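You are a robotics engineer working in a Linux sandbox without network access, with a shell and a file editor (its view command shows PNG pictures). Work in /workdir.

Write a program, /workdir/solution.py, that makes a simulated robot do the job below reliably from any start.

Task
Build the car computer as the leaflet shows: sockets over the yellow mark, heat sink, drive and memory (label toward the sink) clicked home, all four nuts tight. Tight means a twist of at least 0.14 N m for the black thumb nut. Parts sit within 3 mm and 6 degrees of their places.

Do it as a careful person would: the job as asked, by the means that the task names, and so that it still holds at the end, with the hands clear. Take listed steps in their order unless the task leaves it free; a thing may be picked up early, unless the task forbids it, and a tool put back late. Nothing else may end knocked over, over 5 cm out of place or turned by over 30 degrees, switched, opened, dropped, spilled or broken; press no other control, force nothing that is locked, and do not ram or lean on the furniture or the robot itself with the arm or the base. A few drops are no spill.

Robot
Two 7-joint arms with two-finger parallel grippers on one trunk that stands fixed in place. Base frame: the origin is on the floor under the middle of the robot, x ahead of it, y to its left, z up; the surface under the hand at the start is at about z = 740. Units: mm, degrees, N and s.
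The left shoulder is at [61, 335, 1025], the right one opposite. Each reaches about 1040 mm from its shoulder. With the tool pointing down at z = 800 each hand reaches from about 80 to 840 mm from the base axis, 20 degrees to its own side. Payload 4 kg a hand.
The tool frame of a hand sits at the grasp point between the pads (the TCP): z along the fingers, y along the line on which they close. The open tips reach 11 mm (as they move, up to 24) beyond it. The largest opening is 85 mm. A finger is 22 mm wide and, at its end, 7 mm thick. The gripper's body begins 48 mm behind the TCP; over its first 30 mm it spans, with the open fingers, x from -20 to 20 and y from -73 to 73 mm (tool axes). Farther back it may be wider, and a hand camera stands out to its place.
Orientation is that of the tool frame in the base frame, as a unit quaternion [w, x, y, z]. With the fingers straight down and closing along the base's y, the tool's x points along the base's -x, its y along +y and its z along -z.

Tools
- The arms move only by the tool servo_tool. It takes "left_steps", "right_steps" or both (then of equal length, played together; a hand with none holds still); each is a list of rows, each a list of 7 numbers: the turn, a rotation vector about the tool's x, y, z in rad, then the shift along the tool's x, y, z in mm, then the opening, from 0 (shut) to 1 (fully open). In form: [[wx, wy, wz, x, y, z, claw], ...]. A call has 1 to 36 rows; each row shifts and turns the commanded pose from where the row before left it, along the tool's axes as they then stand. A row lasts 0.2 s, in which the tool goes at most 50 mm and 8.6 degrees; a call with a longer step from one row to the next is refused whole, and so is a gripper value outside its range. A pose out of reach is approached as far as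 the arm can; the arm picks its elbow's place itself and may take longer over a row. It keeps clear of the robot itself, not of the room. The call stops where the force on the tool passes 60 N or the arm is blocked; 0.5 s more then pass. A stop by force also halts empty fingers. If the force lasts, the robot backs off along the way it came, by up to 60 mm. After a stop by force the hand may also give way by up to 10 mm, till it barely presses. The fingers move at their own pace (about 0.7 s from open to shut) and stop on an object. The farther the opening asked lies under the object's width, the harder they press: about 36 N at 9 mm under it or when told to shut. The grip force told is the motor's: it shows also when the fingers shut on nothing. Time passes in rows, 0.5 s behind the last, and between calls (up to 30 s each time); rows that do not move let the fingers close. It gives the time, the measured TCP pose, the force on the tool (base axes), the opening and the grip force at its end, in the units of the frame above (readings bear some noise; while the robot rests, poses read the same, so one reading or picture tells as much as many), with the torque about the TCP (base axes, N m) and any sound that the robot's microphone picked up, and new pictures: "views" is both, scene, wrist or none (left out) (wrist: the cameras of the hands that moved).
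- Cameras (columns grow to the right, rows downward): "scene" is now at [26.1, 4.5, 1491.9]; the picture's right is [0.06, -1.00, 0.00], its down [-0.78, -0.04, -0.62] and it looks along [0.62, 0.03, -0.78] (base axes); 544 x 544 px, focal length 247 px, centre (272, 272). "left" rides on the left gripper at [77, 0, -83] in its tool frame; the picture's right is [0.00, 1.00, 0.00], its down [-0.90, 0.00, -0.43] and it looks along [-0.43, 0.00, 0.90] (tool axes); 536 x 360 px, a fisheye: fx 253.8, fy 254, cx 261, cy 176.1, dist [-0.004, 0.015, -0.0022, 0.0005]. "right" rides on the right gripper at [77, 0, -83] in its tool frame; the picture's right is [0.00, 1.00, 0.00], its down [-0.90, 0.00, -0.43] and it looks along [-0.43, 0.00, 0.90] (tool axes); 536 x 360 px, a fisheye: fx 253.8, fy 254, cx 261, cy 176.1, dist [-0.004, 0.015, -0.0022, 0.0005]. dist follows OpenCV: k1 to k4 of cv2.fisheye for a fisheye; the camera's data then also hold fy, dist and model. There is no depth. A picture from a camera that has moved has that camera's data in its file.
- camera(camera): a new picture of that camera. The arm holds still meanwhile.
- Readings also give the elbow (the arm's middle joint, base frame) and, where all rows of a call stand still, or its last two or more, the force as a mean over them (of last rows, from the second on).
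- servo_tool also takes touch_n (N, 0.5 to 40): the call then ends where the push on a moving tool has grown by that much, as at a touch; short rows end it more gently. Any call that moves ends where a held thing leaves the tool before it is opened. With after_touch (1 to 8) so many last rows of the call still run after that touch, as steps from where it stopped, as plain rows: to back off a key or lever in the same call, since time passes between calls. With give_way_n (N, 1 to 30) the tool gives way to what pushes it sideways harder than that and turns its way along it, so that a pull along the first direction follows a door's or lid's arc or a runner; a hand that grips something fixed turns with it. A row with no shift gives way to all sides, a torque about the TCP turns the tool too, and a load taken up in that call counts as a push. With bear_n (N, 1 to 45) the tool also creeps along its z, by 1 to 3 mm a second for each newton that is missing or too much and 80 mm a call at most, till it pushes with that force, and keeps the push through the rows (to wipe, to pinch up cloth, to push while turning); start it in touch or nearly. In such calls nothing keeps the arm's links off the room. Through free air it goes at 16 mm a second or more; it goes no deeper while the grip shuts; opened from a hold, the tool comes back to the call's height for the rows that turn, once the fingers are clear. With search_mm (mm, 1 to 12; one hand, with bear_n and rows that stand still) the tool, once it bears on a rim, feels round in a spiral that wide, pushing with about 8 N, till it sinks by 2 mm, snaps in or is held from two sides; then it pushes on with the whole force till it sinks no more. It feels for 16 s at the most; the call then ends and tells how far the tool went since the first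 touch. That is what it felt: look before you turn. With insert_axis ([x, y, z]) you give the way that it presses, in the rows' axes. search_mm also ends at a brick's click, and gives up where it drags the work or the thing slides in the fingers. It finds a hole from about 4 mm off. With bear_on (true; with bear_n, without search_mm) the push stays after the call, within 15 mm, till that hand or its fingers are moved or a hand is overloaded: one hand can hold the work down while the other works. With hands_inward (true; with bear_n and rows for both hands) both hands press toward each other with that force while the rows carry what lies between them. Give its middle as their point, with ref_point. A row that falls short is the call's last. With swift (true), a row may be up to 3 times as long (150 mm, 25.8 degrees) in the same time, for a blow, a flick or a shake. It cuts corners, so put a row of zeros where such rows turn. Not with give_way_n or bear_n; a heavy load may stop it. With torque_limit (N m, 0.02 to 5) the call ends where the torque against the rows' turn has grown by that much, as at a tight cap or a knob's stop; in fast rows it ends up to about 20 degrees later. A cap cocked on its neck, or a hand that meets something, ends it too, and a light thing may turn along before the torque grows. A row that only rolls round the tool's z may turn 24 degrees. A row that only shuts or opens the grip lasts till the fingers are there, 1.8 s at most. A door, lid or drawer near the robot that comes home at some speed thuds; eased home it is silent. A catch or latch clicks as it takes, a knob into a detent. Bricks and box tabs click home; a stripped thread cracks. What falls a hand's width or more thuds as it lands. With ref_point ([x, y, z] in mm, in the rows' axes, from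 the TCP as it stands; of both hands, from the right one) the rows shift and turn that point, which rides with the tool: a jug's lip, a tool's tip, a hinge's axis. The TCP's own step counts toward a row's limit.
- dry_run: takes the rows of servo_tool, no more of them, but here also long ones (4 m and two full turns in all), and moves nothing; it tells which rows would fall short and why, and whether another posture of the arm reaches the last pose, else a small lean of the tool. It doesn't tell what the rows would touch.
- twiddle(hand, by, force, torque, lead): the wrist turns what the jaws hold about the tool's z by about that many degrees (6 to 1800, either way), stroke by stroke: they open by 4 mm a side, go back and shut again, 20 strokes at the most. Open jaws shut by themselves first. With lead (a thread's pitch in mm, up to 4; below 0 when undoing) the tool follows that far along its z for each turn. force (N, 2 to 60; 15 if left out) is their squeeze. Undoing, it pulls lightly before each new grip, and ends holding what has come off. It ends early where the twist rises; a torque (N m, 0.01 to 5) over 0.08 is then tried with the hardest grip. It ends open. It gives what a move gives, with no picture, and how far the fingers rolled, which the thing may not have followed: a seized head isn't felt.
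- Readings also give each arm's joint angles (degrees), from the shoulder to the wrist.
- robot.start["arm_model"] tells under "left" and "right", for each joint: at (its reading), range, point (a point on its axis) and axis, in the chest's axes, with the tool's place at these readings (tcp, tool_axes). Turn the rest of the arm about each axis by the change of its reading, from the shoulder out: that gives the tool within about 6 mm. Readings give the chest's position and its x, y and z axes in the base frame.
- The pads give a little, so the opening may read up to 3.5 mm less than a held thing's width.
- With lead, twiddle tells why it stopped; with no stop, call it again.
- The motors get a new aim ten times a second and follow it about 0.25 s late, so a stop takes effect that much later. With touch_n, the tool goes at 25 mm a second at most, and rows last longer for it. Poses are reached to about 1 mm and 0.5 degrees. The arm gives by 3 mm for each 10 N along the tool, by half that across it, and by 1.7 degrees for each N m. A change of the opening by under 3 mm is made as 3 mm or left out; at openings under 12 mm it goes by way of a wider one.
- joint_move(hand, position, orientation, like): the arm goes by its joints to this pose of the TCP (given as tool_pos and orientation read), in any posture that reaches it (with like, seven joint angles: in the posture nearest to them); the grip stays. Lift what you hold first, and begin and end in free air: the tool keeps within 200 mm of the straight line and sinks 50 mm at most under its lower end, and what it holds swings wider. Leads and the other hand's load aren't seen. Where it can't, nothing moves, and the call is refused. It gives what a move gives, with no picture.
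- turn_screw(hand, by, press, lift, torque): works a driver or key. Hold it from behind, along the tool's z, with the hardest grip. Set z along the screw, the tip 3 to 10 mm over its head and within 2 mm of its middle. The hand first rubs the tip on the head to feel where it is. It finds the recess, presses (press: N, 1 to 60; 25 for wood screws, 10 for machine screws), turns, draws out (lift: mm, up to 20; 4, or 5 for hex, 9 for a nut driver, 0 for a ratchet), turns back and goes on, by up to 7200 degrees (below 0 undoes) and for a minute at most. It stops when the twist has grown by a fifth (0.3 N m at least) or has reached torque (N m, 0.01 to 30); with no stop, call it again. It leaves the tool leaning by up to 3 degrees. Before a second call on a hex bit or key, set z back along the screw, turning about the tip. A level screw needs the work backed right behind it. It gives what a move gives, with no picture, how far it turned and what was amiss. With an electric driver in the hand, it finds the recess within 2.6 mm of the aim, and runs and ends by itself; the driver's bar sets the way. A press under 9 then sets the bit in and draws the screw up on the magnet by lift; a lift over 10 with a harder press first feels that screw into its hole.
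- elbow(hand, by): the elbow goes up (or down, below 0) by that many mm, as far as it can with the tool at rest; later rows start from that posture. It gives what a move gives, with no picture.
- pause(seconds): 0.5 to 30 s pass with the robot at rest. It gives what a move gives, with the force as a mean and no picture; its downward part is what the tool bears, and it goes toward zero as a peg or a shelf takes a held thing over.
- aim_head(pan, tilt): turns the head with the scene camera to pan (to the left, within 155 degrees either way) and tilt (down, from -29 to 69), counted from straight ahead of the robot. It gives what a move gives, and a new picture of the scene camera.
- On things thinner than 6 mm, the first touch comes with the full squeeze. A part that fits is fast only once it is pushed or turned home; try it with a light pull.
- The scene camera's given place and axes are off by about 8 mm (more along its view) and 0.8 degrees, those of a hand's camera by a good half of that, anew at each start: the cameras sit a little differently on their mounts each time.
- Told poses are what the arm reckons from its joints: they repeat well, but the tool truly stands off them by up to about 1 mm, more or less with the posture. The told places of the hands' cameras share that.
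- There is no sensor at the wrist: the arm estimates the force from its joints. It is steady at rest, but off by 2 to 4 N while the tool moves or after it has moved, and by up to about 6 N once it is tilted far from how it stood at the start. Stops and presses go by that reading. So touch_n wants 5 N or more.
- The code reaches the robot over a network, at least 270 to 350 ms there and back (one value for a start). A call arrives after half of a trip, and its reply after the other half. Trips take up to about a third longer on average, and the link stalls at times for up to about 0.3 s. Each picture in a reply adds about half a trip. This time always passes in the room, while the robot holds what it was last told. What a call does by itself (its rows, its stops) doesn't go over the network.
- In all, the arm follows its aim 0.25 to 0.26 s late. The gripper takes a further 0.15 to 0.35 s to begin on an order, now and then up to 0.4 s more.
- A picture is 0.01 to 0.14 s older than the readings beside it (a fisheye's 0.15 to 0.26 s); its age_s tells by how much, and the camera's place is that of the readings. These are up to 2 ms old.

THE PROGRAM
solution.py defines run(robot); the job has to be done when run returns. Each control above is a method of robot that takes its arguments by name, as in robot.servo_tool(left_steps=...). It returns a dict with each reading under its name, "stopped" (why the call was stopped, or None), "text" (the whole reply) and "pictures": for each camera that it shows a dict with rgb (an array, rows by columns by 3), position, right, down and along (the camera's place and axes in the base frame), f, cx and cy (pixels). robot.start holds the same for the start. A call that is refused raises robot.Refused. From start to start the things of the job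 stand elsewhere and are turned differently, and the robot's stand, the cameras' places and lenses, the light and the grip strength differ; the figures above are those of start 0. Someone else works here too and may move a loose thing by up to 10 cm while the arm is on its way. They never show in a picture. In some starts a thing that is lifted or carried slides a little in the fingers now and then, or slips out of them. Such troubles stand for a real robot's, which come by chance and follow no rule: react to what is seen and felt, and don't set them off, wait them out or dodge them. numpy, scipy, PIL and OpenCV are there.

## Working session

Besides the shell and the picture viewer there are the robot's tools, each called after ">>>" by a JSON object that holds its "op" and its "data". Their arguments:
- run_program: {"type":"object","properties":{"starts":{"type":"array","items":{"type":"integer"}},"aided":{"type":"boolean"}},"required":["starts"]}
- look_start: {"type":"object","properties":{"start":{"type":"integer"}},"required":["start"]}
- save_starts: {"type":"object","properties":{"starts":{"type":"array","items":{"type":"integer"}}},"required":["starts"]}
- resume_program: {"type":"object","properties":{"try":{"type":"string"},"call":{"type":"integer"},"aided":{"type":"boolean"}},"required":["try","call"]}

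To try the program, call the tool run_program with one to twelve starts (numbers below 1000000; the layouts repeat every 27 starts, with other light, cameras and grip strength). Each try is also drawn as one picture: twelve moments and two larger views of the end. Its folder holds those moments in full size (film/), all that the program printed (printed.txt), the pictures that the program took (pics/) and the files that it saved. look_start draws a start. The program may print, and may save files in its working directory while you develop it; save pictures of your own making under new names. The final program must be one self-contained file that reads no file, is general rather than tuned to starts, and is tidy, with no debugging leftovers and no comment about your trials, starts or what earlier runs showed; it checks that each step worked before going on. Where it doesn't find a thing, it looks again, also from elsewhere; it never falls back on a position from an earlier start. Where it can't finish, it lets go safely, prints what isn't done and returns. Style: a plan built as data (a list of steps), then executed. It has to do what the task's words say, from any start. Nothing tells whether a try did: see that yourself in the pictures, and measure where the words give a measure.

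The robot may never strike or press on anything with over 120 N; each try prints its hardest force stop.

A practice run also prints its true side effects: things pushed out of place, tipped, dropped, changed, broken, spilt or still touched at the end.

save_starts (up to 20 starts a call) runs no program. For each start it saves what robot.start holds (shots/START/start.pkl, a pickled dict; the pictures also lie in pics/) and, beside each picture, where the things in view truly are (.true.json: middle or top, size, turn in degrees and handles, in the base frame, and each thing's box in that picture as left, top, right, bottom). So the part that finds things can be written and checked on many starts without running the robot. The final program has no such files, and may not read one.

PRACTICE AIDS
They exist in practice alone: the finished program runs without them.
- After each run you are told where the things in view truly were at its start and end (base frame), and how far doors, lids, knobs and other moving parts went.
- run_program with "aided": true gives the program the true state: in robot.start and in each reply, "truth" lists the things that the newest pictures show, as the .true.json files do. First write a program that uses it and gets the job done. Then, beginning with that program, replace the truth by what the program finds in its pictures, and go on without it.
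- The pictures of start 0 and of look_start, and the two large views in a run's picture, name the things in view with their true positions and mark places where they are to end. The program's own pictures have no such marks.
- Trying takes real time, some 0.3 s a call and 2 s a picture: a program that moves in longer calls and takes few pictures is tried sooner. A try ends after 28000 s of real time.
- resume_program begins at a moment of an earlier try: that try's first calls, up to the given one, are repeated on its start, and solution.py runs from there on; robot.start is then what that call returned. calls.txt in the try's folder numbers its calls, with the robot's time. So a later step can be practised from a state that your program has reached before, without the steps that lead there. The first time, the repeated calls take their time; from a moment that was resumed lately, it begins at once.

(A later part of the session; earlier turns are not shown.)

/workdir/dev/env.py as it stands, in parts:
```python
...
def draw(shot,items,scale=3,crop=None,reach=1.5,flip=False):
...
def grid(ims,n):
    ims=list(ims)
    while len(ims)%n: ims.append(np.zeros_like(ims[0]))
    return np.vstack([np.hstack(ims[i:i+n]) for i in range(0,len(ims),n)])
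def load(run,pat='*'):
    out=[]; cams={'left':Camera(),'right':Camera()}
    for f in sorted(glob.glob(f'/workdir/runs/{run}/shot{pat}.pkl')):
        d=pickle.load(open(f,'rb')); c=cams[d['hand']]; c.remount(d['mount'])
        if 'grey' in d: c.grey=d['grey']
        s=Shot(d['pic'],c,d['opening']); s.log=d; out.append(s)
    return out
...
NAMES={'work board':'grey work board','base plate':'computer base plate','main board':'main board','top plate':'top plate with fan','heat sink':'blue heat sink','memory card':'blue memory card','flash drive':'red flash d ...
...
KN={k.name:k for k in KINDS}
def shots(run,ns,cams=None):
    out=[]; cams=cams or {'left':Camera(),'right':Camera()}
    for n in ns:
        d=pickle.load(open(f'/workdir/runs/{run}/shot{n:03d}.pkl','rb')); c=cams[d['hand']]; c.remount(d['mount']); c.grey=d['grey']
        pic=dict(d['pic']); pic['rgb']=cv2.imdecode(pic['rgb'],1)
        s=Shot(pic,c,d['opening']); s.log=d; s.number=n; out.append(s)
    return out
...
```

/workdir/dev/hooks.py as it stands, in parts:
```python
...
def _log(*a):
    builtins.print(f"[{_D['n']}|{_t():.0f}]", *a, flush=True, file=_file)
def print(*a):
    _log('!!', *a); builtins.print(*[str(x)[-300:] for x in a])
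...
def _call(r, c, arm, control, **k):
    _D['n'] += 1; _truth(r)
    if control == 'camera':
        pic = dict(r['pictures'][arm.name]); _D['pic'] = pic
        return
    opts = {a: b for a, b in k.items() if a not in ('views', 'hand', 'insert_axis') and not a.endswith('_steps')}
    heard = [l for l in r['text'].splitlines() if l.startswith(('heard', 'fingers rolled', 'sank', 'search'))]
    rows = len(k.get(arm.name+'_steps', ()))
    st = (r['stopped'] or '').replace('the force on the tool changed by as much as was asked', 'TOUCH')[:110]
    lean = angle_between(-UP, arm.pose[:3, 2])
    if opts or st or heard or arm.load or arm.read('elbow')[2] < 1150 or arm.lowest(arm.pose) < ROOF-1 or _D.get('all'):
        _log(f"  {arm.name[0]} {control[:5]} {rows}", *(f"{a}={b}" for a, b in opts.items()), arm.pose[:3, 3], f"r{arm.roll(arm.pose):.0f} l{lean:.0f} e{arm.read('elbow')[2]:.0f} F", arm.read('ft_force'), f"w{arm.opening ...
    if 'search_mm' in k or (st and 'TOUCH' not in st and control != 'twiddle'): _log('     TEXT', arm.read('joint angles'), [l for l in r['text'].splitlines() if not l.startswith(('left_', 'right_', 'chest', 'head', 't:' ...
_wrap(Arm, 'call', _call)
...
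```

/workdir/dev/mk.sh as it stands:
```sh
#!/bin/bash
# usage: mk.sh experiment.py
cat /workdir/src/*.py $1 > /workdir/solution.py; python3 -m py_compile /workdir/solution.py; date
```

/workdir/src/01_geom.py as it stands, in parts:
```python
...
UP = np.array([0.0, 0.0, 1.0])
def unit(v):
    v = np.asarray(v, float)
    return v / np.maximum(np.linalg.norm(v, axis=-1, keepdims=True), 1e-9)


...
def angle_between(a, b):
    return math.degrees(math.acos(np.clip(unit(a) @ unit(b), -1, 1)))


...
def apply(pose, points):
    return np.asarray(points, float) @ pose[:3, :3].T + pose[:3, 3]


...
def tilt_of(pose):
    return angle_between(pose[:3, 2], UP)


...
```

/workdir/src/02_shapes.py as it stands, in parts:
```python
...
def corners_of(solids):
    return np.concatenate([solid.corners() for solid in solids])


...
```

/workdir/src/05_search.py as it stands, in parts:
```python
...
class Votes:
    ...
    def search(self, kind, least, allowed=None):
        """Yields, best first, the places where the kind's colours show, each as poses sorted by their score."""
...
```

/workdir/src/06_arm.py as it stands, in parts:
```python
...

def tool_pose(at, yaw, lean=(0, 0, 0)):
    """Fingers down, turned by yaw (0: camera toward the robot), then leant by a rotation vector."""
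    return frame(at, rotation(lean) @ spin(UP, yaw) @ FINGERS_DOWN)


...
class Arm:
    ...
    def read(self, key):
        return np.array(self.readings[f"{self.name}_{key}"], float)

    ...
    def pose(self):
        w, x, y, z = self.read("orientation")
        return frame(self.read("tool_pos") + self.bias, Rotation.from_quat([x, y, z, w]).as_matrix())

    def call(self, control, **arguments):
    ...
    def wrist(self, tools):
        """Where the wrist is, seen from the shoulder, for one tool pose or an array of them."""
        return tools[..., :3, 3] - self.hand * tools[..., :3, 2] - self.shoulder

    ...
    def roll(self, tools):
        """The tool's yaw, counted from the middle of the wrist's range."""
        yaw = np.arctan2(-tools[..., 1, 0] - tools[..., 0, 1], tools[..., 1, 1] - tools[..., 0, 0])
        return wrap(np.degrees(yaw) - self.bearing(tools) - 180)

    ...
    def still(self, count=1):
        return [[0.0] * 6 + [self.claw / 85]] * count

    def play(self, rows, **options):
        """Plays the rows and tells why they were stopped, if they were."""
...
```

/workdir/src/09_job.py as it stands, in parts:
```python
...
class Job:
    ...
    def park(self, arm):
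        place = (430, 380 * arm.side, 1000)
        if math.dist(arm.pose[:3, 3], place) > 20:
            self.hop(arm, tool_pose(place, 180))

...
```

```bash
cd /workdir; for s in 3 4 15 20 23; do echo "## $s"; awk '/begin nut 1/,/END/' runs/014_start$s/log.txt | grep -E ' hold | home |twidd|!!|bear_n|touch_n=9|measure.*top plate' | cut -c1-175 | sed 's/by=900 lead=0.7 torque=0.25//' | head -42; done | head -130
```

```text
## 3
[537|1002]  hold #139 share 0.78 change [ 0.2  2.3 -3.9] [-2.6  0.1  0. ] total [ 0.2  1.9 -4.1] [-2.6  0.1  0. ]  vs[-2,-2,-4 y155.0 T0]
[537|1002]  measure #139 top plate True share 0.75 moved [ 0.7 -0.4  0.1] 0.2deg -> (589.4,20.6,817.7 y0.7 t0.3)  vs[1,-0,-1 y-90.0 T0]
[539|1004]  hold #140 share 0.63 change [-0.  -0.1  0.1] [0.2 0.  0. ] total [ 0.1  1.7 -4. ] [-2.4  0.1  0. ]  vs[-2,-1,-4 y155.0 T2]
[539|1004]  measure #140 top plate True share 0.92 moved [ 0.3 -0.1  0.2] 0.2deg -> (589.7,20.5,817.9 y0.5 t0.3)  vs[2,-1,-1 y-90.0 T0]
[540|1006]  home [636.1  76.2 853.2]
[541|1008]   r servo 7 touch_n=9 [635.8  76.1 856.7] r-5 l2 e1138 F [1.1 1.  3.5] w22.0 
[542|1010]   r servo 5 bear_n=5 [636.   76.1 856.7] r-5 l2 e1138 F [1.  1.  4.8] w22.0 
[545|1017]   r twidd 0  [633.3  75.1 857.4] r-5 l0 e1173 F [ 2.  -0.1 -0.5] w0.0 the jaws are shut, and hold nothing fingers rolled: 0.0
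[545|1017] !! nut 1: the nut came off its stud
[561|1047]  hold #144 share 0.67 change [-0.   0.1 -0.6] [-0.4  0.  -0. ] total [-0.  -0.1 -0.5] [-0.4  0.  -0. ]  vs[1,-0,-2 y-2.0 T1]
[561|1047]  measure #144 top plate True share 0.82 moved [-0.1  0.2  0. ] 0.1deg -> (589.6,20.7,817.9 y0.5 t0.3)  vs[2,-0,-1 y-90.0 T0]
[563|1049]  hold #145 share 0.24 change [-0.1 -0.   0.2] [-0.3 -0.  -0. ] total [-0.1 -0.1 -0.3] [-0.6 -0.  -0. ]  vs[0,-0,-2 y-2.0 T1]
[563|1049]  measure #145 top plate True share 0.88 moved [-0.2 -0.   0.2] 0.0deg -> (589.4,20.7,818.1 y0.5 t0.3)  vs[1,-0,-1 y-90.0 T0]
[564|1050]  home [633.1  75.2 849.8]
[565|1053]   r servo 7 touch_n=9 [633.5  75.3 853.5] r-5 l1 e1166 F [-0.2 -0.1  3.1] w22.0 
[566|1055]   r servo 5 bear_n=5 [633.5  75.3 853.5] r-5 l1 e1166 F [-0.7 -0.3  5.5] w22.0 
[569|1119]   r twidd 0  [633.6  75.6 851.1] r-155 l0 e1189 F [ 0.   0.7 -0.8] w32.9  fingers rolled: 870.0
[571|1192]   r twidd 0  [634.   75.7 850.6] r-155 l0 e1185 F [ 0.8  1.4 -0.5] w32.9  fingers rolled: 900.0
[574|1245]   r twidd 0  [633.4  74.9 850.6] r34 l1 e1180 F [ 2.5  1.7 -0.5] w33.2 the twist at the wrist rose to the torque asked for fingers rolled
[576|1258]   r twidd 0  [633.6  75.  850.3] r34 l0 e1185 F [-0.3  1.1 -0.7] w32.5 the twist at the wrist rose to the torque asked for fingers rolled
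[583|1268]  measure #146,147 top plate True share 0.73 moved [-0.1  1.1 -0.1] 0.4deg -> (589.3,21.8,818.0 y0.2 t0.2)  vs[0,-0,-1 y-90.0 T0]
[597|1296]  hold #151 share 0.61 change [-0.   0.4 -0.5] [-0.2  0.  -0. ] total [-0.   0.2  0.1] [-0.2  0.  -0. ]  vs[-0,-1,-1 y-167.0 T0]
[597|1296]  measure #151 top plate True share 0.70 moved [-0.9 -1.  -0.2] 0.2deg -> (588.5,20.8,817.8 y0.1 t0.0)  vs[-1,-1,-1 y-90.0 T0]
[599|1298]  hold #152 share 0.28 change [ 0.1 -0.9  0.3] [-0.5  0.   0. ] total [ 0.1 -0.7  0.4] [-0.7  0.1  0. ]  vs[1,-0,-1 y-167.0 T1]
[599|1298]  measure #152 top plate True share 0.74 moved [-0.5  0.1 -0.1] 0.2deg -> (588.0,20.8,817.7 y-0.1 t0.0)  vs[-1,-1,-1 y-90.0 T0]
[600|1300]  home [631.7 -33.5 848.5]
[601|1302]   r servo 7 touch_n=9 [632.2 -33.3 852.1] r3 l1 e1259 F [3.4 1.1 3.4] w21.3 
[602|1304]   r servo 5 bear_n=5 [632.1 -33.2 852. ] r2 l1 e1259 F [3.1 1.1 4.9] w21.3 
[605|1370]   r twidd 0  [632.5 -34.1 849.9] r-178 l1 e1246 F [ 1.4  1.  -0.3] w32.5  fingers rolled: 900.0
[607|1443]   r twidd 0  [632.6 -33.4 848.5] r-178 l1 e1247 F [ 1.9  1.7 -1.6] w32.5  fingers rolled: 900.0
[609|1493]   r twidd 0  [633.1 -33.  848.8] r-22 l0 e1260 F [ 0.5  0.8 -1.4] w32.5 the twist at the wrist rose to the torque asked for fingers rolle
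[611|1506]   r twidd 0  [632.  -32.9 848.6] r-26 l0 e1262 F [ 1.   0.6 -1.1] w32.5 the twist at the wrist rose to the torque asked for fingers rolle
[618|1515]  measure #153,154 top plate True share 0.75 moved [ 1.1  0.5 -0.1] 0.3deg -> (589.1,21.4,817.6 y-0.0 t0.3)  vs[0,-1,-1 y-91.0 T0]
[632|1542]  hold #158 share 0.80 change [ 0.2  2.3 -3.9] [-2.9  0.2 -0. ] total [ 0.2  3.2 -3.9] [-2.9  0.2 -0. ]  vs[-1,-2,-4 y-87.0 T1]
[632|1542]  measure #158 top plate True share 0.72 moved [ 1.1 -0.   0.2] 0.2deg -> (590.3,21.3,817.8 y-0.1 t0.4)  vs[1,-1,-1 y-91.0 T0]
[634|1544]  hold #159 share 0.22 change [ 0. -0. -0.] [-0.3  0.  -0. ] total [ 0.2  3.2 -3.9] [-3.3  0.2 -0.1]  vs[-1,-2,-4 y-87.0 T3]
[634|1544]  measure #159 top plate True share 0.77 moved [-0.1 -0.2  0.1] 0.2deg -> (590.2,21.1,817.9 y0.1 t0.4)  vs[1,-1,-1 y-91.0 T0]
[636|1547]  home [550.5  78.  853.2]
[637|1550]   r servo 7 touch_n=9 [551.2  77.5 855.7] r0 l4 e1250 F [1.6 0.5 2.6] w21.7 
[638|1551]   r servo 5 bear_n=5 [551.3  77.6 855.7] r0 l4 e1249 F [1.5 0.3 4.9] w21.7 
[643|1559]   r twidd 0  [546.4  75.  856.4] r-0 l0 e1274 F [ 1.4  0.3 -0.9] w0.0 the jaws are shut, and hold nothing fingers rolled: 0.0
[643|1559] !! nut 3: the nut came off its stud
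## 4
[369|684]  hold #95 share 0.19 change [ 0.   0.2 -0.5] [-0.6  0.  -0. ] total [ 0.   0.3 -0.5] [-0.6  0.  -0. ]  vs[-0,-1,-1 y-88.0 T1]
[369|684]  measure #95 top plate True share 0.77 moved [-1.3 -0.4  0.7] 0.5deg -> (449.0,40.0,805.4 y-2.6 t0.2)  vs[0,-1,-2 y-92.0 T0]
[371|686]  hold #96 share 0.37 change [ 0.  -0.2  0.1] [-0.2 -0.  -0. ] total [ 0.1  0.  -0.4] [-0.8 -0.  -0. ]  vs[1,-1,-0 y-89.0 T1]
[371|686]  measure #96 top plate True share 0.83 moved [ 0.1 -0.2  0.2] 0.2deg -> (449.1,39.8,805.6 y-2.3 t0.2)  vs[0,-1,-1 y-92.0 T0]
[372|688]  home [495.6  91.6 837.4]
[373|690]   l servo 7 touch_n=9 [495.6  91.8 841.1] r-3 l1 e1330 F [-1.6  0.4  5.5] w22.0 
[374|692]   l servo 5 bear_n=5 [495.6  91.8 841.1] r-3 l1 e1331 F [-1.7  0.5  5.8] w22.0 
[378|759]   l twidd 0  [494.6  92.2 837.9] r178 l1 e1307 F [-1.4  1.6  1.1] w32.5  fingers rolled: 900.0
[380|832]   l twidd 0  [494.3  92.9 837.4] r176 l1 e1298 F [-0.8  0.4 -0.3] w32.5  fingers rolled: 900.0
[382|875]   l twidd 0  [494.6  93.  837.1] r167 l0 e1294 F [-0.5  0.1 -0.2] w32.5 the twist at the wrist rose to the torque asked for fingers rolled
[384|897]   l twidd 0  [495.5  92.1 836.7] r-15 l0 e1353 F [-0.7  1.1  0.4] w32.5 the twist at the wrist rose to the torque asked for fingers rolled
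[391|906]  measure #97,98 top plate True share 0.80 moved [ 0.6  0.1 -0.1] 0.4deg -> (449.7,39.9,805.5 y-2.3 t0.3)  vs[1,-1,-1 y-92.0 T0]
[406|934]  hold #102 share 0.77 change [-0.1 -0.1 -0.2] [ 0.3 -0.  -0. ] total [-0.1 -0.2 -0.8] [ 0.3 -0.  -0. ]  vs[1,-0,-1 y148.0 T0]
[406|934]  measure #102 top plate True share 0.71 moved [ 0.4 -0.1 -0.3] 0.4deg -> (450.1,39.8,805.3 y-1.9 t0.2)  vs[1,-1,-2 y-92.0 T0]
[408|936]  hold #103 share 0.47 change [ 0.  -0.1 -0.1] [-0.2 -0.   0. ] total [-0.1 -0.3 -0.9] [ 0.1 -0.  -0. ]  vs[1,0,-1 y149.0 T0]
[408|936]  measure #103 top plate True share 0.70 moved [-0.1  0.2 -0.1] 0.1deg -> (450.1,40.0,805.2 y-2.0 t0.3)  vs[1,-1,-2 y-92.0 T0]
[409|938]  home [491.8 -15.5 837.6]
[410|940]   r servo 7 touch_n=9 [491.2 -15.1 841.4] r1 l0 e1290 F [-3.2 -1.9  5.1] w21.7 
[411|942]   r servo 5 bear_n=5 [491.1 -15.1 841.3] r1 l1 e1290 F [-2.9 -1.5  4.6] w21.7 
[416|1010]   r twidd 0  [491.2 -14.5 840.4] r-179 l1 e1317 F [-0.3 -2.5 -0.6] w32.5  fingers rolled: 900.0
[418|1082]   r twidd 0  [491.4 -15.2 837.7] r-179 l1 e1316 F [ 0.8 -2.  -1.6] w32.5  fingers rolled: 900.0
[420|1124]   r twidd 0  [491.2 -15.  837.5] r-137 l1 e1327 F [ 0.7 -2.3 -1.7] w32.5 the twist at the wrist rose to the torque asked for fingers roll
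[422|1137]   r twidd 0  [491.3 -14.9 837.6] r-138 l0 e1326 F [-0.1 -1.8 -1.4] w32.5 the twist at the wrist rose to the torque asked for fingers roll
[429|1148]  measure #104,105 top plate True share 0.82 moved [ 0.4  0.3 -0.4] 0.2deg -> (450.4,40.3,804.9 y-2.1 t0.2)  vs[0,0,-2 y-92.0 T0]
[443|1174]  hold #109 share 0.74 change [ 0.   0.1 -0.3] [-0.2  0.  -0. ] total [ 0.   0.8 -0.1] [-0.2  0.  -0. ]  vs[0,-1,-2 y89.0 T0]
[443|1174]  measure #109 top plate True share 0.81 moved [ 0.7 -0.6  0.3] 0.1deg -> (451.2,39.7,805.1 y-2.1 t0.1)  vs[1,-0,-2 y-92.0 T0]
[445|1176]  hold #110 share 0.61 change [-0.1 -0.7 -0. ] [-0.7 -0.1  0. ] total [-0.1  0.1 -0.1] [-0.9 -0.   0. ]  vs[1,-0,-2 y89.0 T1]
[445|1176]  measure #110 top plate True share 0.87 moved [ 0.2 -0.1 -0. ] 0.1deg -> (451.4,39.6,805.1 y-2.2 t0.2)  vs[1,-0,-2 y-92.0 T0]
[446|1178]  home [409.9  95.7 836.6]
[447|1180]   r servo 7 touch_n=9 [408.4  96.8 840.1] r-2 l1 e1322 F [-3.5 -1.3  3. ] w21.7 
[448|1182]   r servo 5 bear_n=5 [408.4  96.8 840. ] r-2 l1 e1322 F [-4.  -2.2  5. ] w21.7 
[452|1249]   r twidd 0  [407.9  96.2 838. ] r177 l1 e1308 F [-0.8 -3.4 -1.1] w32.5  fingers rolled: 900.0
[454|1322]   r twidd 0  [408.3  96.4 836.1] r177 l1 e1308 F [-1.6 -2.1 -0.8] w32.5  fingers rolled: 900.0
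[456|1372]   r twidd 0  [407.3  96.5 836.4] r-31 l0 e1327 F [ 0.3 -0.4 -1.2] w32.5 the twist at the wrist rose to the torque asked for fingers rolle
[458|1385]   r twidd 0  [408.8  96.4 836.7] r-47 l0 e1327 F [ 0.3 -2.2 -2.1] w32.5 the twist at the wrist rose to the torque asked for fingers rolle
[465|1395]  measure #111,112 top plate True share 0.83 moved [-1.2  1.3 -0.2] 0.4deg -> (450.3,40.9,804.9 y-1.8 t0.2)  vs[1,-0,-1 y-92.0 T0]
[481|1433] !! nut 4: the right arm was stopped in row 31 (right hand): the arm was blocked (forearm on something outside); the commanded pose is now the measured one
[497|1469] !! nut 4: the right arm was stopped in row 33 (right hand): the arm was blocked (forearm on something outside); the commanded pose is now the measured one
[511|1497]  hold #126 share 0.13 change [ 0.1  3.7 -1.4] [-7.5  0.  -0. ] total [ 0.1  3.9 -1.3] [-7.5  0.  -0. ]  vs[0,-0,-4 y-121.0 T38]
[511|1497]  measure #126 top plate True share 0.72 moved [0.2 0.3 0.3] 0.2deg -> (450.5,41.2,805.2 y-2.0 t0.3)  vs[1,0,-1 y-92.0 T0]
[513|1499]  hold #127 share 0.08 change [ 0.   0.2 -0. ] [-0.5  0.  -0. ] total [ 0.1  4.1 -1.4] [-8.  0. -0.]  vs[-1,-1,-4 y-119.0 T46]
[513|1499]  measure #127 top plate True share 0.60 moved [-0.   0.4  0.1] 0.2deg -> (450.4,41.6,805.3 y-2.2 t0.3)  vs[1,1,-1 y-92.0 T0]
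## 15
[356|620]  hold #95 share 0.76 change [ 0.   0.8 -0.3] [ 0.  0. -0.] total [ 0.   1.  -0.3] [ 0.  0. -0.]  vs[-1,1,-0 y-132.0 T0]
[356|620]  measure #95 top plate True share 0.79 moved [-0.2  1.4  0.4] 0.9deg -> (587.7,23.6,817.2 y-0.6 t0.4)  vs[-1,1,-2 y-90.0 T0]
[358|621]  hold #96 share 0.33 change [-0.  -0.7  0. ] [-0.7  0.  -0. ] total [ 0.   0.3 -0.3] [-0.7  0.  -0. ]  vs[0,1,-1 y-132.0 T0]
[358|621]  measure #96 top plate True share 0.89 moved [-0.1  0.4  0.3] 0.3deg -> (587.5,24.0,817.5 y-0.3 t0.4)  vs[-1,1,-2 y-90.0 T0]
[359|623]  home [632.5  77.3 849.2]
[360|625]   l servo 7 touch_n=9 [632.2  77.3 853.3] r4 l1 e1276 F [-0.9  0.8  3.6] w21.4 
[361|627]   l servo 5 bear_n=5 [632.2  77.2 853.3] r4 l1 e1276 F [-1.7  1.5  5. ] w21.4 
[365|694]   l twidd 0  [631.3  77.8 851.9] r-176 l1 e1250 F [0.1 0.3 1.2] w32.4  fingers rolled: 900.0
[367|767]   l twidd 0  [631.5  77.6 849.6] r-176 l1 e1247 F [ 0.2 -0.4  0. ] w32.4  fingers rolled: 900.0
[370|818]   l twidd 0  [631.3  78.1 849.8] r-38 l0 e1276 F [-0.8 -0.2 -0.6] w32.4 the twist at the wrist rose to the torque asked for fingers rolled
[372|831]   l twidd 0  [631.4  77.7 849.3] r-38 l0 e1277 F [-2.1  0.5  1.1] w32.4 the twist at the wrist rose to the torque asked for fingers rolled
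[379|840]  measure #97,98 top plate True share 0.76 moved [ 1.3  0.8 -0.2] 0.8deg -> (588.8,24.8,817.3 y0.3 t0.4)  vs[-0,2,-2 y-90.0 T0]
[394|866]  hold #102 share 0.74 change [-0.   0.3 -0.4] [-0.2  0.   0. ] total [-0.   0.5 -0.6] [-0.2  0.   0. ]  vs[-1,-1,-2 y-51.0 T0]
[394|866]  measure #102 top plate True share 0.62 moved [-1.7 -2.9 -0.1] 0.8deg -> (587.1,21.9,817.2 y1.1 t0.2)  vs[-2,-1,-2 y-90.0 T0]
[396|868]  hold #103 share 0.16 change [ 0.  -0.5  0.1] [-0.7 -0.  -0. ] total [ 0.   0.1 -0.5] [-0.8  0.  -0. ]  vs[-2,-0,-2 y-51.0 T0]
[396|868]  measure #103 top plate True share 0.65 moved [-0.4  0.3 -0.1] 0.3deg -> (586.8,22.2,817.1 y0.8 t0.2)  vs[-2,-1,-2 y-90.0 T0]
[397|870]  home [632.1 -30.9 848.7]
[398|872]   r servo 7 touch_n=9 [632.6 -31.  852.5] r3 l1 e1236 F [-0.7 -0.6  2.9] w21.4 
[399|874]   r servo 5 bear_n=5 [632.6 -31.1 852.5] r3 l1 e1236 F [-1.5 -1.3  5.6] w21.4 
[402|940]   r twidd 0  [632.3 -31.6 852.2] r-167 l0 e1251 F [ 2.3 -0.7 -0.2] w32.4  fingers rolled: 890.0
[405|1013]   r twidd 0  [632.1 -31.8 850.1] r-168 l1 e1246 F [0.7 0.2 0.6] w32.4  fingers rolled: 900.0
[409|1065]   r twidd 0  [631.2 -31.7 848.3] r-24 l0 e1263 F [ 0.7 -0.6 -0.1] w32.4 the twist at the wrist rose to the torque asked for fingers rolle
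[412|1079]   r twidd 0  [632.1 -31.6 849.3] r-28 l1 e1258 F [0.8 1.  0.2] w32.4 the twist at the wrist rose to the torque asked for fingers rolled: 
[419|1088]  measure #104,105 top plate True share 0.74 moved [ 1.5  0.5 -0.5] 0.2deg -> (588.3,22.7,816.6 y0.9 t0.3)  vs[-1,-0,-2 y-89.0 T0]
[436|1120]  hold #109 share 0.74 change [ 0.   0.3 -0.3] [-0.1  0.  -0. ] total [ 0.   0.4 -0.7] [-0.1  0.  -0. ]  vs[-2,-1,-1 y-46.0 T1]
[436|1120]  measure #109 top plate True share 0.79 moved [ 0.8 -0.1  0.1] 0.5deg -> (589.0,22.6,816.7 y1.4 t0.2)  vs[0,-0,-2 y-89.0 T0]
[438|1122]  hold #110 share 0.18 change [ 0.1 -0.4 -0. ] [-0.6 -0.  -0. ] total [ 0.1  0.  -0.7] [-0.7  0.  -0. ]  vs[-1,-0,-1 y-46.0 T1]
[438|1122]  measure #110 top plate True share 0.77 moved [ 0.4 -0.6  0.1] 0.4deg -> (589.5,22.0,816.8 y1.0 t0.3)  vs[0,-1,-2 y-89.0 T0]
[440|1124]  home [545.1  75.4 848.9]
[441|1127]   r servo 7 touch_n=9 [545.6  75.2 856.6] r1 l1 e1267 F [ 0.3  0.5 -0.2] w21.8 stopped in row 7 (right hand): TOUCH; the commanded pose now lies on the row's line, 
[442|1129]   r servo 5 touch_n=9 [545.6  75.3 856.6] r1 l1 e1267 F [ 0.5  0.5 -0.3] w21.8 stopped in row 5 (right hand): TOUCH; the commanded pose now lies on the row's line, 
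[443|1131]   r servo 5 bear_n=10 [545.8  75.5 856.6] r1 l1 e1267 F [-2.1 -1.  10.3] w21.8 
[444|1140]   r servo 5 bear_n=10 search_mm=3 [543.1  76.1 852.9] r0 l2 e1266 F [ 2.4 -0.2  0.3] w21.8 stopped in row 5 (right hand): it sank and bears again, or is held from t
[445|1141]   r servo 5 bear_n=5 [543.1  76.1 852.9] r0 l2 e1266 F [ 1.2 -1.2  4.7] w21.8 
[449|1208]   r twidd 0  [542.7  75.4 852.1] r-179 l0 e1262 F [ 2.3 -0.1  0.9] w33.5  fingers rolled: 900.0
[451|1280]   r twidd 0  [542.2  75.6 850.3] r-180 l0 e1259 F [ 1.3 -1.2 -1.6] w32.4  fingers rolled: 900.0
[454|1331]   r twidd 0  [542.6  75.4 848.8] r-31 l0 e1273 F [ 0.8 -0.1 -0.5] w32.4 the twist at the wrist rose to the torque asked for fingers rolle
[456|1344]   r twidd 0  [544.3  75.6 849.2] r-34 l0 e1273 F [0.4 1.  0.9] w32.4 the twist at the wrist rose to the torque asked for fingers rolled: 
[463|1353]  measure #111,112 top plate True share 0.75 moved [-1.5  0.7 -0. ] 0.3deg -> (588.0,22.8,816.8 y1.1 t0.6)  vs[-1,-0,-1 y-89.0 T0]
[477|1377]  hold #116 share 0.67 change [ 0.1  0.1 -0.5] [-0.4  0.   0. ] total [ 0.1 -0.1 -0.9] [-0.4  0.   0. ]  vs[-2,-1,-3 y93.0 T0]
[477|1377]  measure #116 top plate True share 0.57 moved [ 0.1 -0.7 -0.1] 0.1deg -> (588.1,22.1,816.7 y1.1 t0.7)  vs[-1,-1,-1 y-89.0 T0]
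[479|1379]  hold #117 share 0.15 change [-0.1 -6.   5.5] [-6.  0. -0.] total [ 0.  -6.   4.7] [-6.4  0.  -0. ]  vs[3,1,3 y92.0 T1]
## 20
```

```bash
cd /workdir; cat > dev/holds.py <<'E'
exec(open('/workdir/dev/env.py').read())
import re
def holds(run):
    """(shot number, kind, as-gripped held, grasp text) for every in-hand picture"""
    L=open(f'/workdir/runs/{run}/log.txt').read().splitlines(); out=[]; first=None
    for l in L:
        if ' PICK ' in l: first=None; pick=l
        m=re.search(r' hold #(\d+)',l)
        if m:
            n=int(m.group(1)); d=pickle.load(open(f'/workdir/runs/{run}/shot{n:03d}.pkl','rb'))
            if first is None: first=d['held']; idx=0
            out.append((n,KN[d['load']],first,pick,idx)); idx+=1
    return out
def truth_of(s,kind,pose):
    T=s.log['truth'].get(NAMES[kind.name]); cs=corners_of(kind.solids); c=apply(pose,(cs.min(0)+cs.max(0))/2)
    t=min(T,key=lambda t:np.linalg.norm(t['centre']-c)); return t,t['centre']-c
HR=[os.path.basename(d) for d in sorted(glob.glob('/workdir/runs/01[4]_start*'))]
if __name__=='__main__':
  for run in HR:
    o=[]
    for n,kind,held,pick,idx in holds(run):
        s,=shots(run,[n]); pose=s.tool@held; t,d=truth_of(s,kind,pose); d=s.tool[:3,:3].T@d
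        big=abs(d[0])>2 or abs(d[2]+1)>2.2 or abs(t['tilt']-tilt_of(pose))>2.5
        o.append(f"{kind.name.split()[-1][:3]}#{n}[{d[0]:.0f},{d[1]:.0f},{d[2]:.0f} T{t['tilt']}/{tilt_of(pose):.0f}]" if big else '.')
    print(run,*o)
E
python3 dev/holds.py; grep -h 'left the tool' runs/014*/log.txt | grep -v '!!' | cut -c1-120; grep -H 'slipped' runs/014*/log.txt | cut -c1-120
```

```text
014_start1 . . . .
014_start15 . . . . . . . . spa#60[2,-0,-1 T1/0] . . . . . . . . . . . . . . . nut#116[2,-0,-2 T0/0] . . . . . . .
014_start20 . . . sin#40[2,-1,-0 T1/1] . . . . . . . . . . . . . . . . . . . .
014_start23 . . . . . . . . . . . . . . . . . . . . . . . . . . . . . . nut#188[1,-1,-0 T93/90]
014_start3 . . . . . . . . . . . . . . . . . . . spa#121[0,-0,-1 T180/0] spa#125[0,-1,-1 T180/0] spa#126[1,0,-1 T180/0] . . . . . . . . . . . . . . . . . . nut#220[2,0,-1 T90/90] . . .
014_start4 . . . . . . . . . . . . . . . . . . . . . . . . nut#126[-5,-0,-3 T38/0] nut#127[-5,-0,-3 T46/7] nut#148[-1,-1,-2 T101/90] . . .
014_start5 . . . . . .
014_start7 . . . . . . . . dri#50[-2,-0,-3 T19/0] dri#51[-1,0,-4 T19/0]
014_start8 . . . . . . . . . . . . . . . . . . . . . . . . . . . .
[169|316]   l servo 13 [636.7  90.  891.5] r-66 l0 e1288 F [-0.6  0.8  0.5] w0.0 stopped in row 8 (left hand): the held 
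[130|255]   l servo 18 [509.9 311.4 885.9] r33 l18 e1384 F [-1.6  1.9 -0.7] w19.9 stopped in row 7 (left hand): the held
[849|1982]   r servo 9 [504.4 149.1 876.4] r4 l0 e1254 F [ 2.8  1.7 -1. ] w0.0 stopped in row 5 (right hand): the held t
[522|1537]   r servo 6 [405.2 -10.5 863.9] r-25 l0 e1376 F [ 0.6 -1.8 -1. ] w4.5 stopped in row 4 (right hand): the held
runs/014_start1/log.txt:[169|316] !! drive: the flash drive slipped out of the fingers
runs/014_start3/log.txt:[849|1982] !! nut 3: the thumb nut slipped out of the fingers
```

```bash
cd /workdir; cat > /tmp/a.py <<'E'
exec(open('/workdir/dev/holds.py').read().split("if __name__")[0])
want=[('014_start8',92),('014_start8',93),('014_start8',97),('014_start3',139),('014_start3',158),('014_start3',145),('014_start15',116),('014_start15',117),('014_start4',95),('014_start4',126),('014_start7',41),('014_start7',42),('014_start5',41),('014_start5',42),('014_start15',60)]
ims=[]
for run,n in want:
    H={h[0]:h for h in holds(run)}
    if n not in H: n=min(H,key=lambda k:abs(k-n))
    _,kind,held,pick,idx=H[n]; s,=shots(run,[n]); s.image=255*(s.image/255).clip(0,1)**0.6
    im=draw(s,[(kind.solids,s.tool@held)],3,(300,300)); cv2.putText(im,f"{run[9:]}#{n}",(5,20),0,0.6,(0,0,255),2); ims.append(im)
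cv2.imwrite('/tmp/a.png',grid(ims,5))
E
python3 /tmp/a.py
```

```text
(no output)
```

View /tmp/a.png

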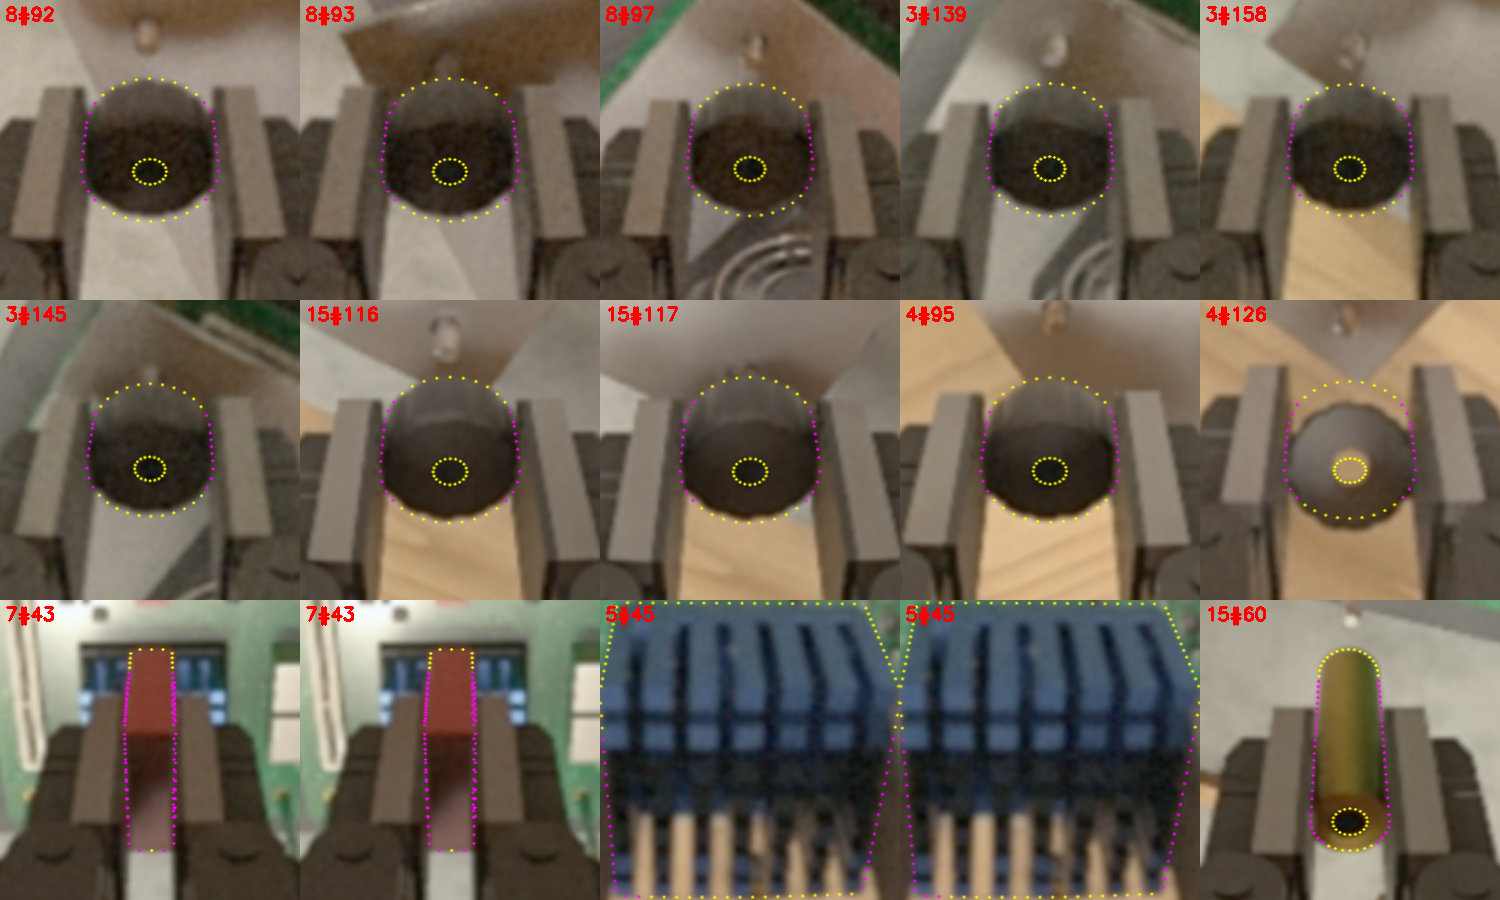

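```bash
cd /workdir; cat > dev/e8.py <<'E'

def swivel(arm):
    w=arm.wrist(arm.pose); e=arm.read('elbow')-arm.shoulder; n=unit(w); up=unit(UP-n*n[2]); side=np.cross(up,n)*arm.side
    return math.degrees(math.atan2(e@side,e@up))
def say(arm,tag):
    _log(tag,arm.pose[:3,3],f"l{angle_between(-UP,arm.pose[:3,2]):.0f} r{arm.roll(arm.pose):.0f} sw{swivel(arm):.1f} el",arm.read('elbow'),'q',arm.read('joint angles'))
def stepped(arm,goal,tag,n=3,guard=None):
    rows=arm.rows([goal],45,8)
    for i in range(0,len(rows),n):
        st=arm.play(rows[i:i+n]); say(arm,tag)
        if st: _log('stopped',st); return
        if guard and swivel(arm)>guard:
            r=arm.call('elbow',hand=arm.name,by=200); say(arm,'  elbow')
def _run(robot):
    job=Job(robot); L,R=job.arms
    job.park(L); say(R,'start')
    stepped(R,tool_pose((600,-300,900),180),'A')
    r=R.call('elbow',hand='right',by=200); say(R,'elbow'); _log(r['text'][:200].replace('\n',' | '),[l for l in r['text'].splitlines() if not l.startswith(('left_','right_','chest','head'))])
    R.play(R.still(20)); say(R,'still')
    stepped(R,tool_pose((600,-100,900),180),'B')
    stepped(R,tool_pose((600,-300,900),180),'C')
    stepped(R,tool_pose((630,75,880),220),'D')
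    stepped(R,tool_pose((450,-300,900),180),'E')
    R.call('elbow',hand='right',by=200); say(R,'elbow')
    for lean in ((0,-58,0),(58,0,0),(-40,0,0),(0,45,0),(-30,-45,0)):
        stepped(R,tool_pose((560,-280,880),230,lean),f'lean{lean}',2,15)
        stepped(R,tool_pose((560,-280,880),180),'back',4,15)
    q=R.read('joint angles'); w,x,y,z=R.read('orientation')
    for dq in (20,40):
        like=q+np.array([-dq*0.6,0,dq,0,0,0,0])
        try:
            r=R.call('joint_move',hand='right',position=R.read('tool_pos').tolist(),orientation=[w,x,y,z],like=like.tolist()); say(R,'jm')
        except Trouble as e: _log(e)
    R.play(R.still(20)); say(R,'still')
    stepped(R,tool_pose((560,-280,800),180),'F',1)
    stepped(R,tool_pose((560,-100,900),180),'G',2)
    stepped(R,tool_pose((560,-280,900),180),'H',2)
E
dev/mk.sh "dev/hooks.py dev/e8.py"
```

```text
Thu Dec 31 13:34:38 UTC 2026
```

>>> {"op": "run_program", "data": {"starts": [4]}}

```text
start 4: the program ran to its end; ended at 141 s after 88 calls; force stops 0; side effects: none; picture: runs/015_start4/film.png
truly, at the start (base frame, mm): computer base plate middle [648.0, -83.0, 789.0], turned -91.0 degrees; main board middle [738.0, 115.0, 771.0], turned -91.0 degrees; top plate with fan middle [728.0, -285.0, 771.0], turned -91.0 degrees; brass spacer middle [461.0, -220.0, 762.0], turned 120.0 degrees; brass spacer middle [498.0, -281.0, 762.0], turned 175.0 degrees; brass spacer middle [528.0, -177.0, 774.0], turned 57.0 degrees; brass spacer middle [575.0, -285.0, 774.0], turned -108.0 degrees; blue heat sink middle [633.0, 34.0, 765.0], turned 4.0 degrees; blue memory card middle [634.0, 162.0, 768.0], turned -91.0 degrees; red flash drive middle [574.0, 164.0, 771.0], turned -91.0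 degrees; black thumb nut middle [535.0, -134.0, 759.0], turned 60.0 degrees; black thumb nut middle [477.0, -73.0, 747.0], turned -128.0 degrees; black thumb nut middle [468.0, -331.0, 747.0], turned 107.0 degrees; black thumb nut middle [538.0, -390.0, 749.0], turned 104.0 degrees; grey work board middle [668.0, -84.0, 753.0], turned -91.0 degrees
truly, at the end (base frame, mm): computer base plate middle [648.0, -83.0, 789.0], turned -91.0 degrees; main board middle [738.0, 115.0, 771.0], turned -91.0 degrees; top plate with fan middle [728.0, -285.0, 771.0], turned -91.0 degrees; brass spacer middle [461.0, -220.0, 762.0], turned 120.0 degrees; brass spacer middle [498.0, -281.0, 762.0], turned 175.0 degrees; brass spacer middle [528.0, -177.0, 774.0], turned 57.0 degrees; brass spacer middle [575.0, -285.0, 774.0], turned -108.0 degrees; blue heat sink middle [633.0, 34.0, 765.0], turned 4.0 degrees; blue memory card middle [634.0, 162.0, 768.0], turned -91.0 degrees; red flash drive middle [574.0, 164.0, 771.0], turned -91.0 degrees; black thumb nut middle [535.0, -134.0, 759.0], turned 60.0 degrees; black thumb nut middle [477.0, -73.0, 747.0], turned -128.0 degrees; black thumb nut middle [468.0, -331.0, 747.0], turned 107.0 degrees; black thumb nut middle [538.0, -390.0, 749.0], turned 104.0 degrees; grey work board middle [668.0, -84.0, 753.0], turned -91.0 degrees; green work shorts middle [632.0, 381.0, 773.0], its own corners (two of the hem, then the upper outer ends) [[622.0, 335.0, 741.0], [751.0, 344.0, 741.0], [750.0, 449.0, 745.0], [602.0, 474.0, 742.0]], the middle of its top edge [708.0, 401.0, 741.0], 18% lying open
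```

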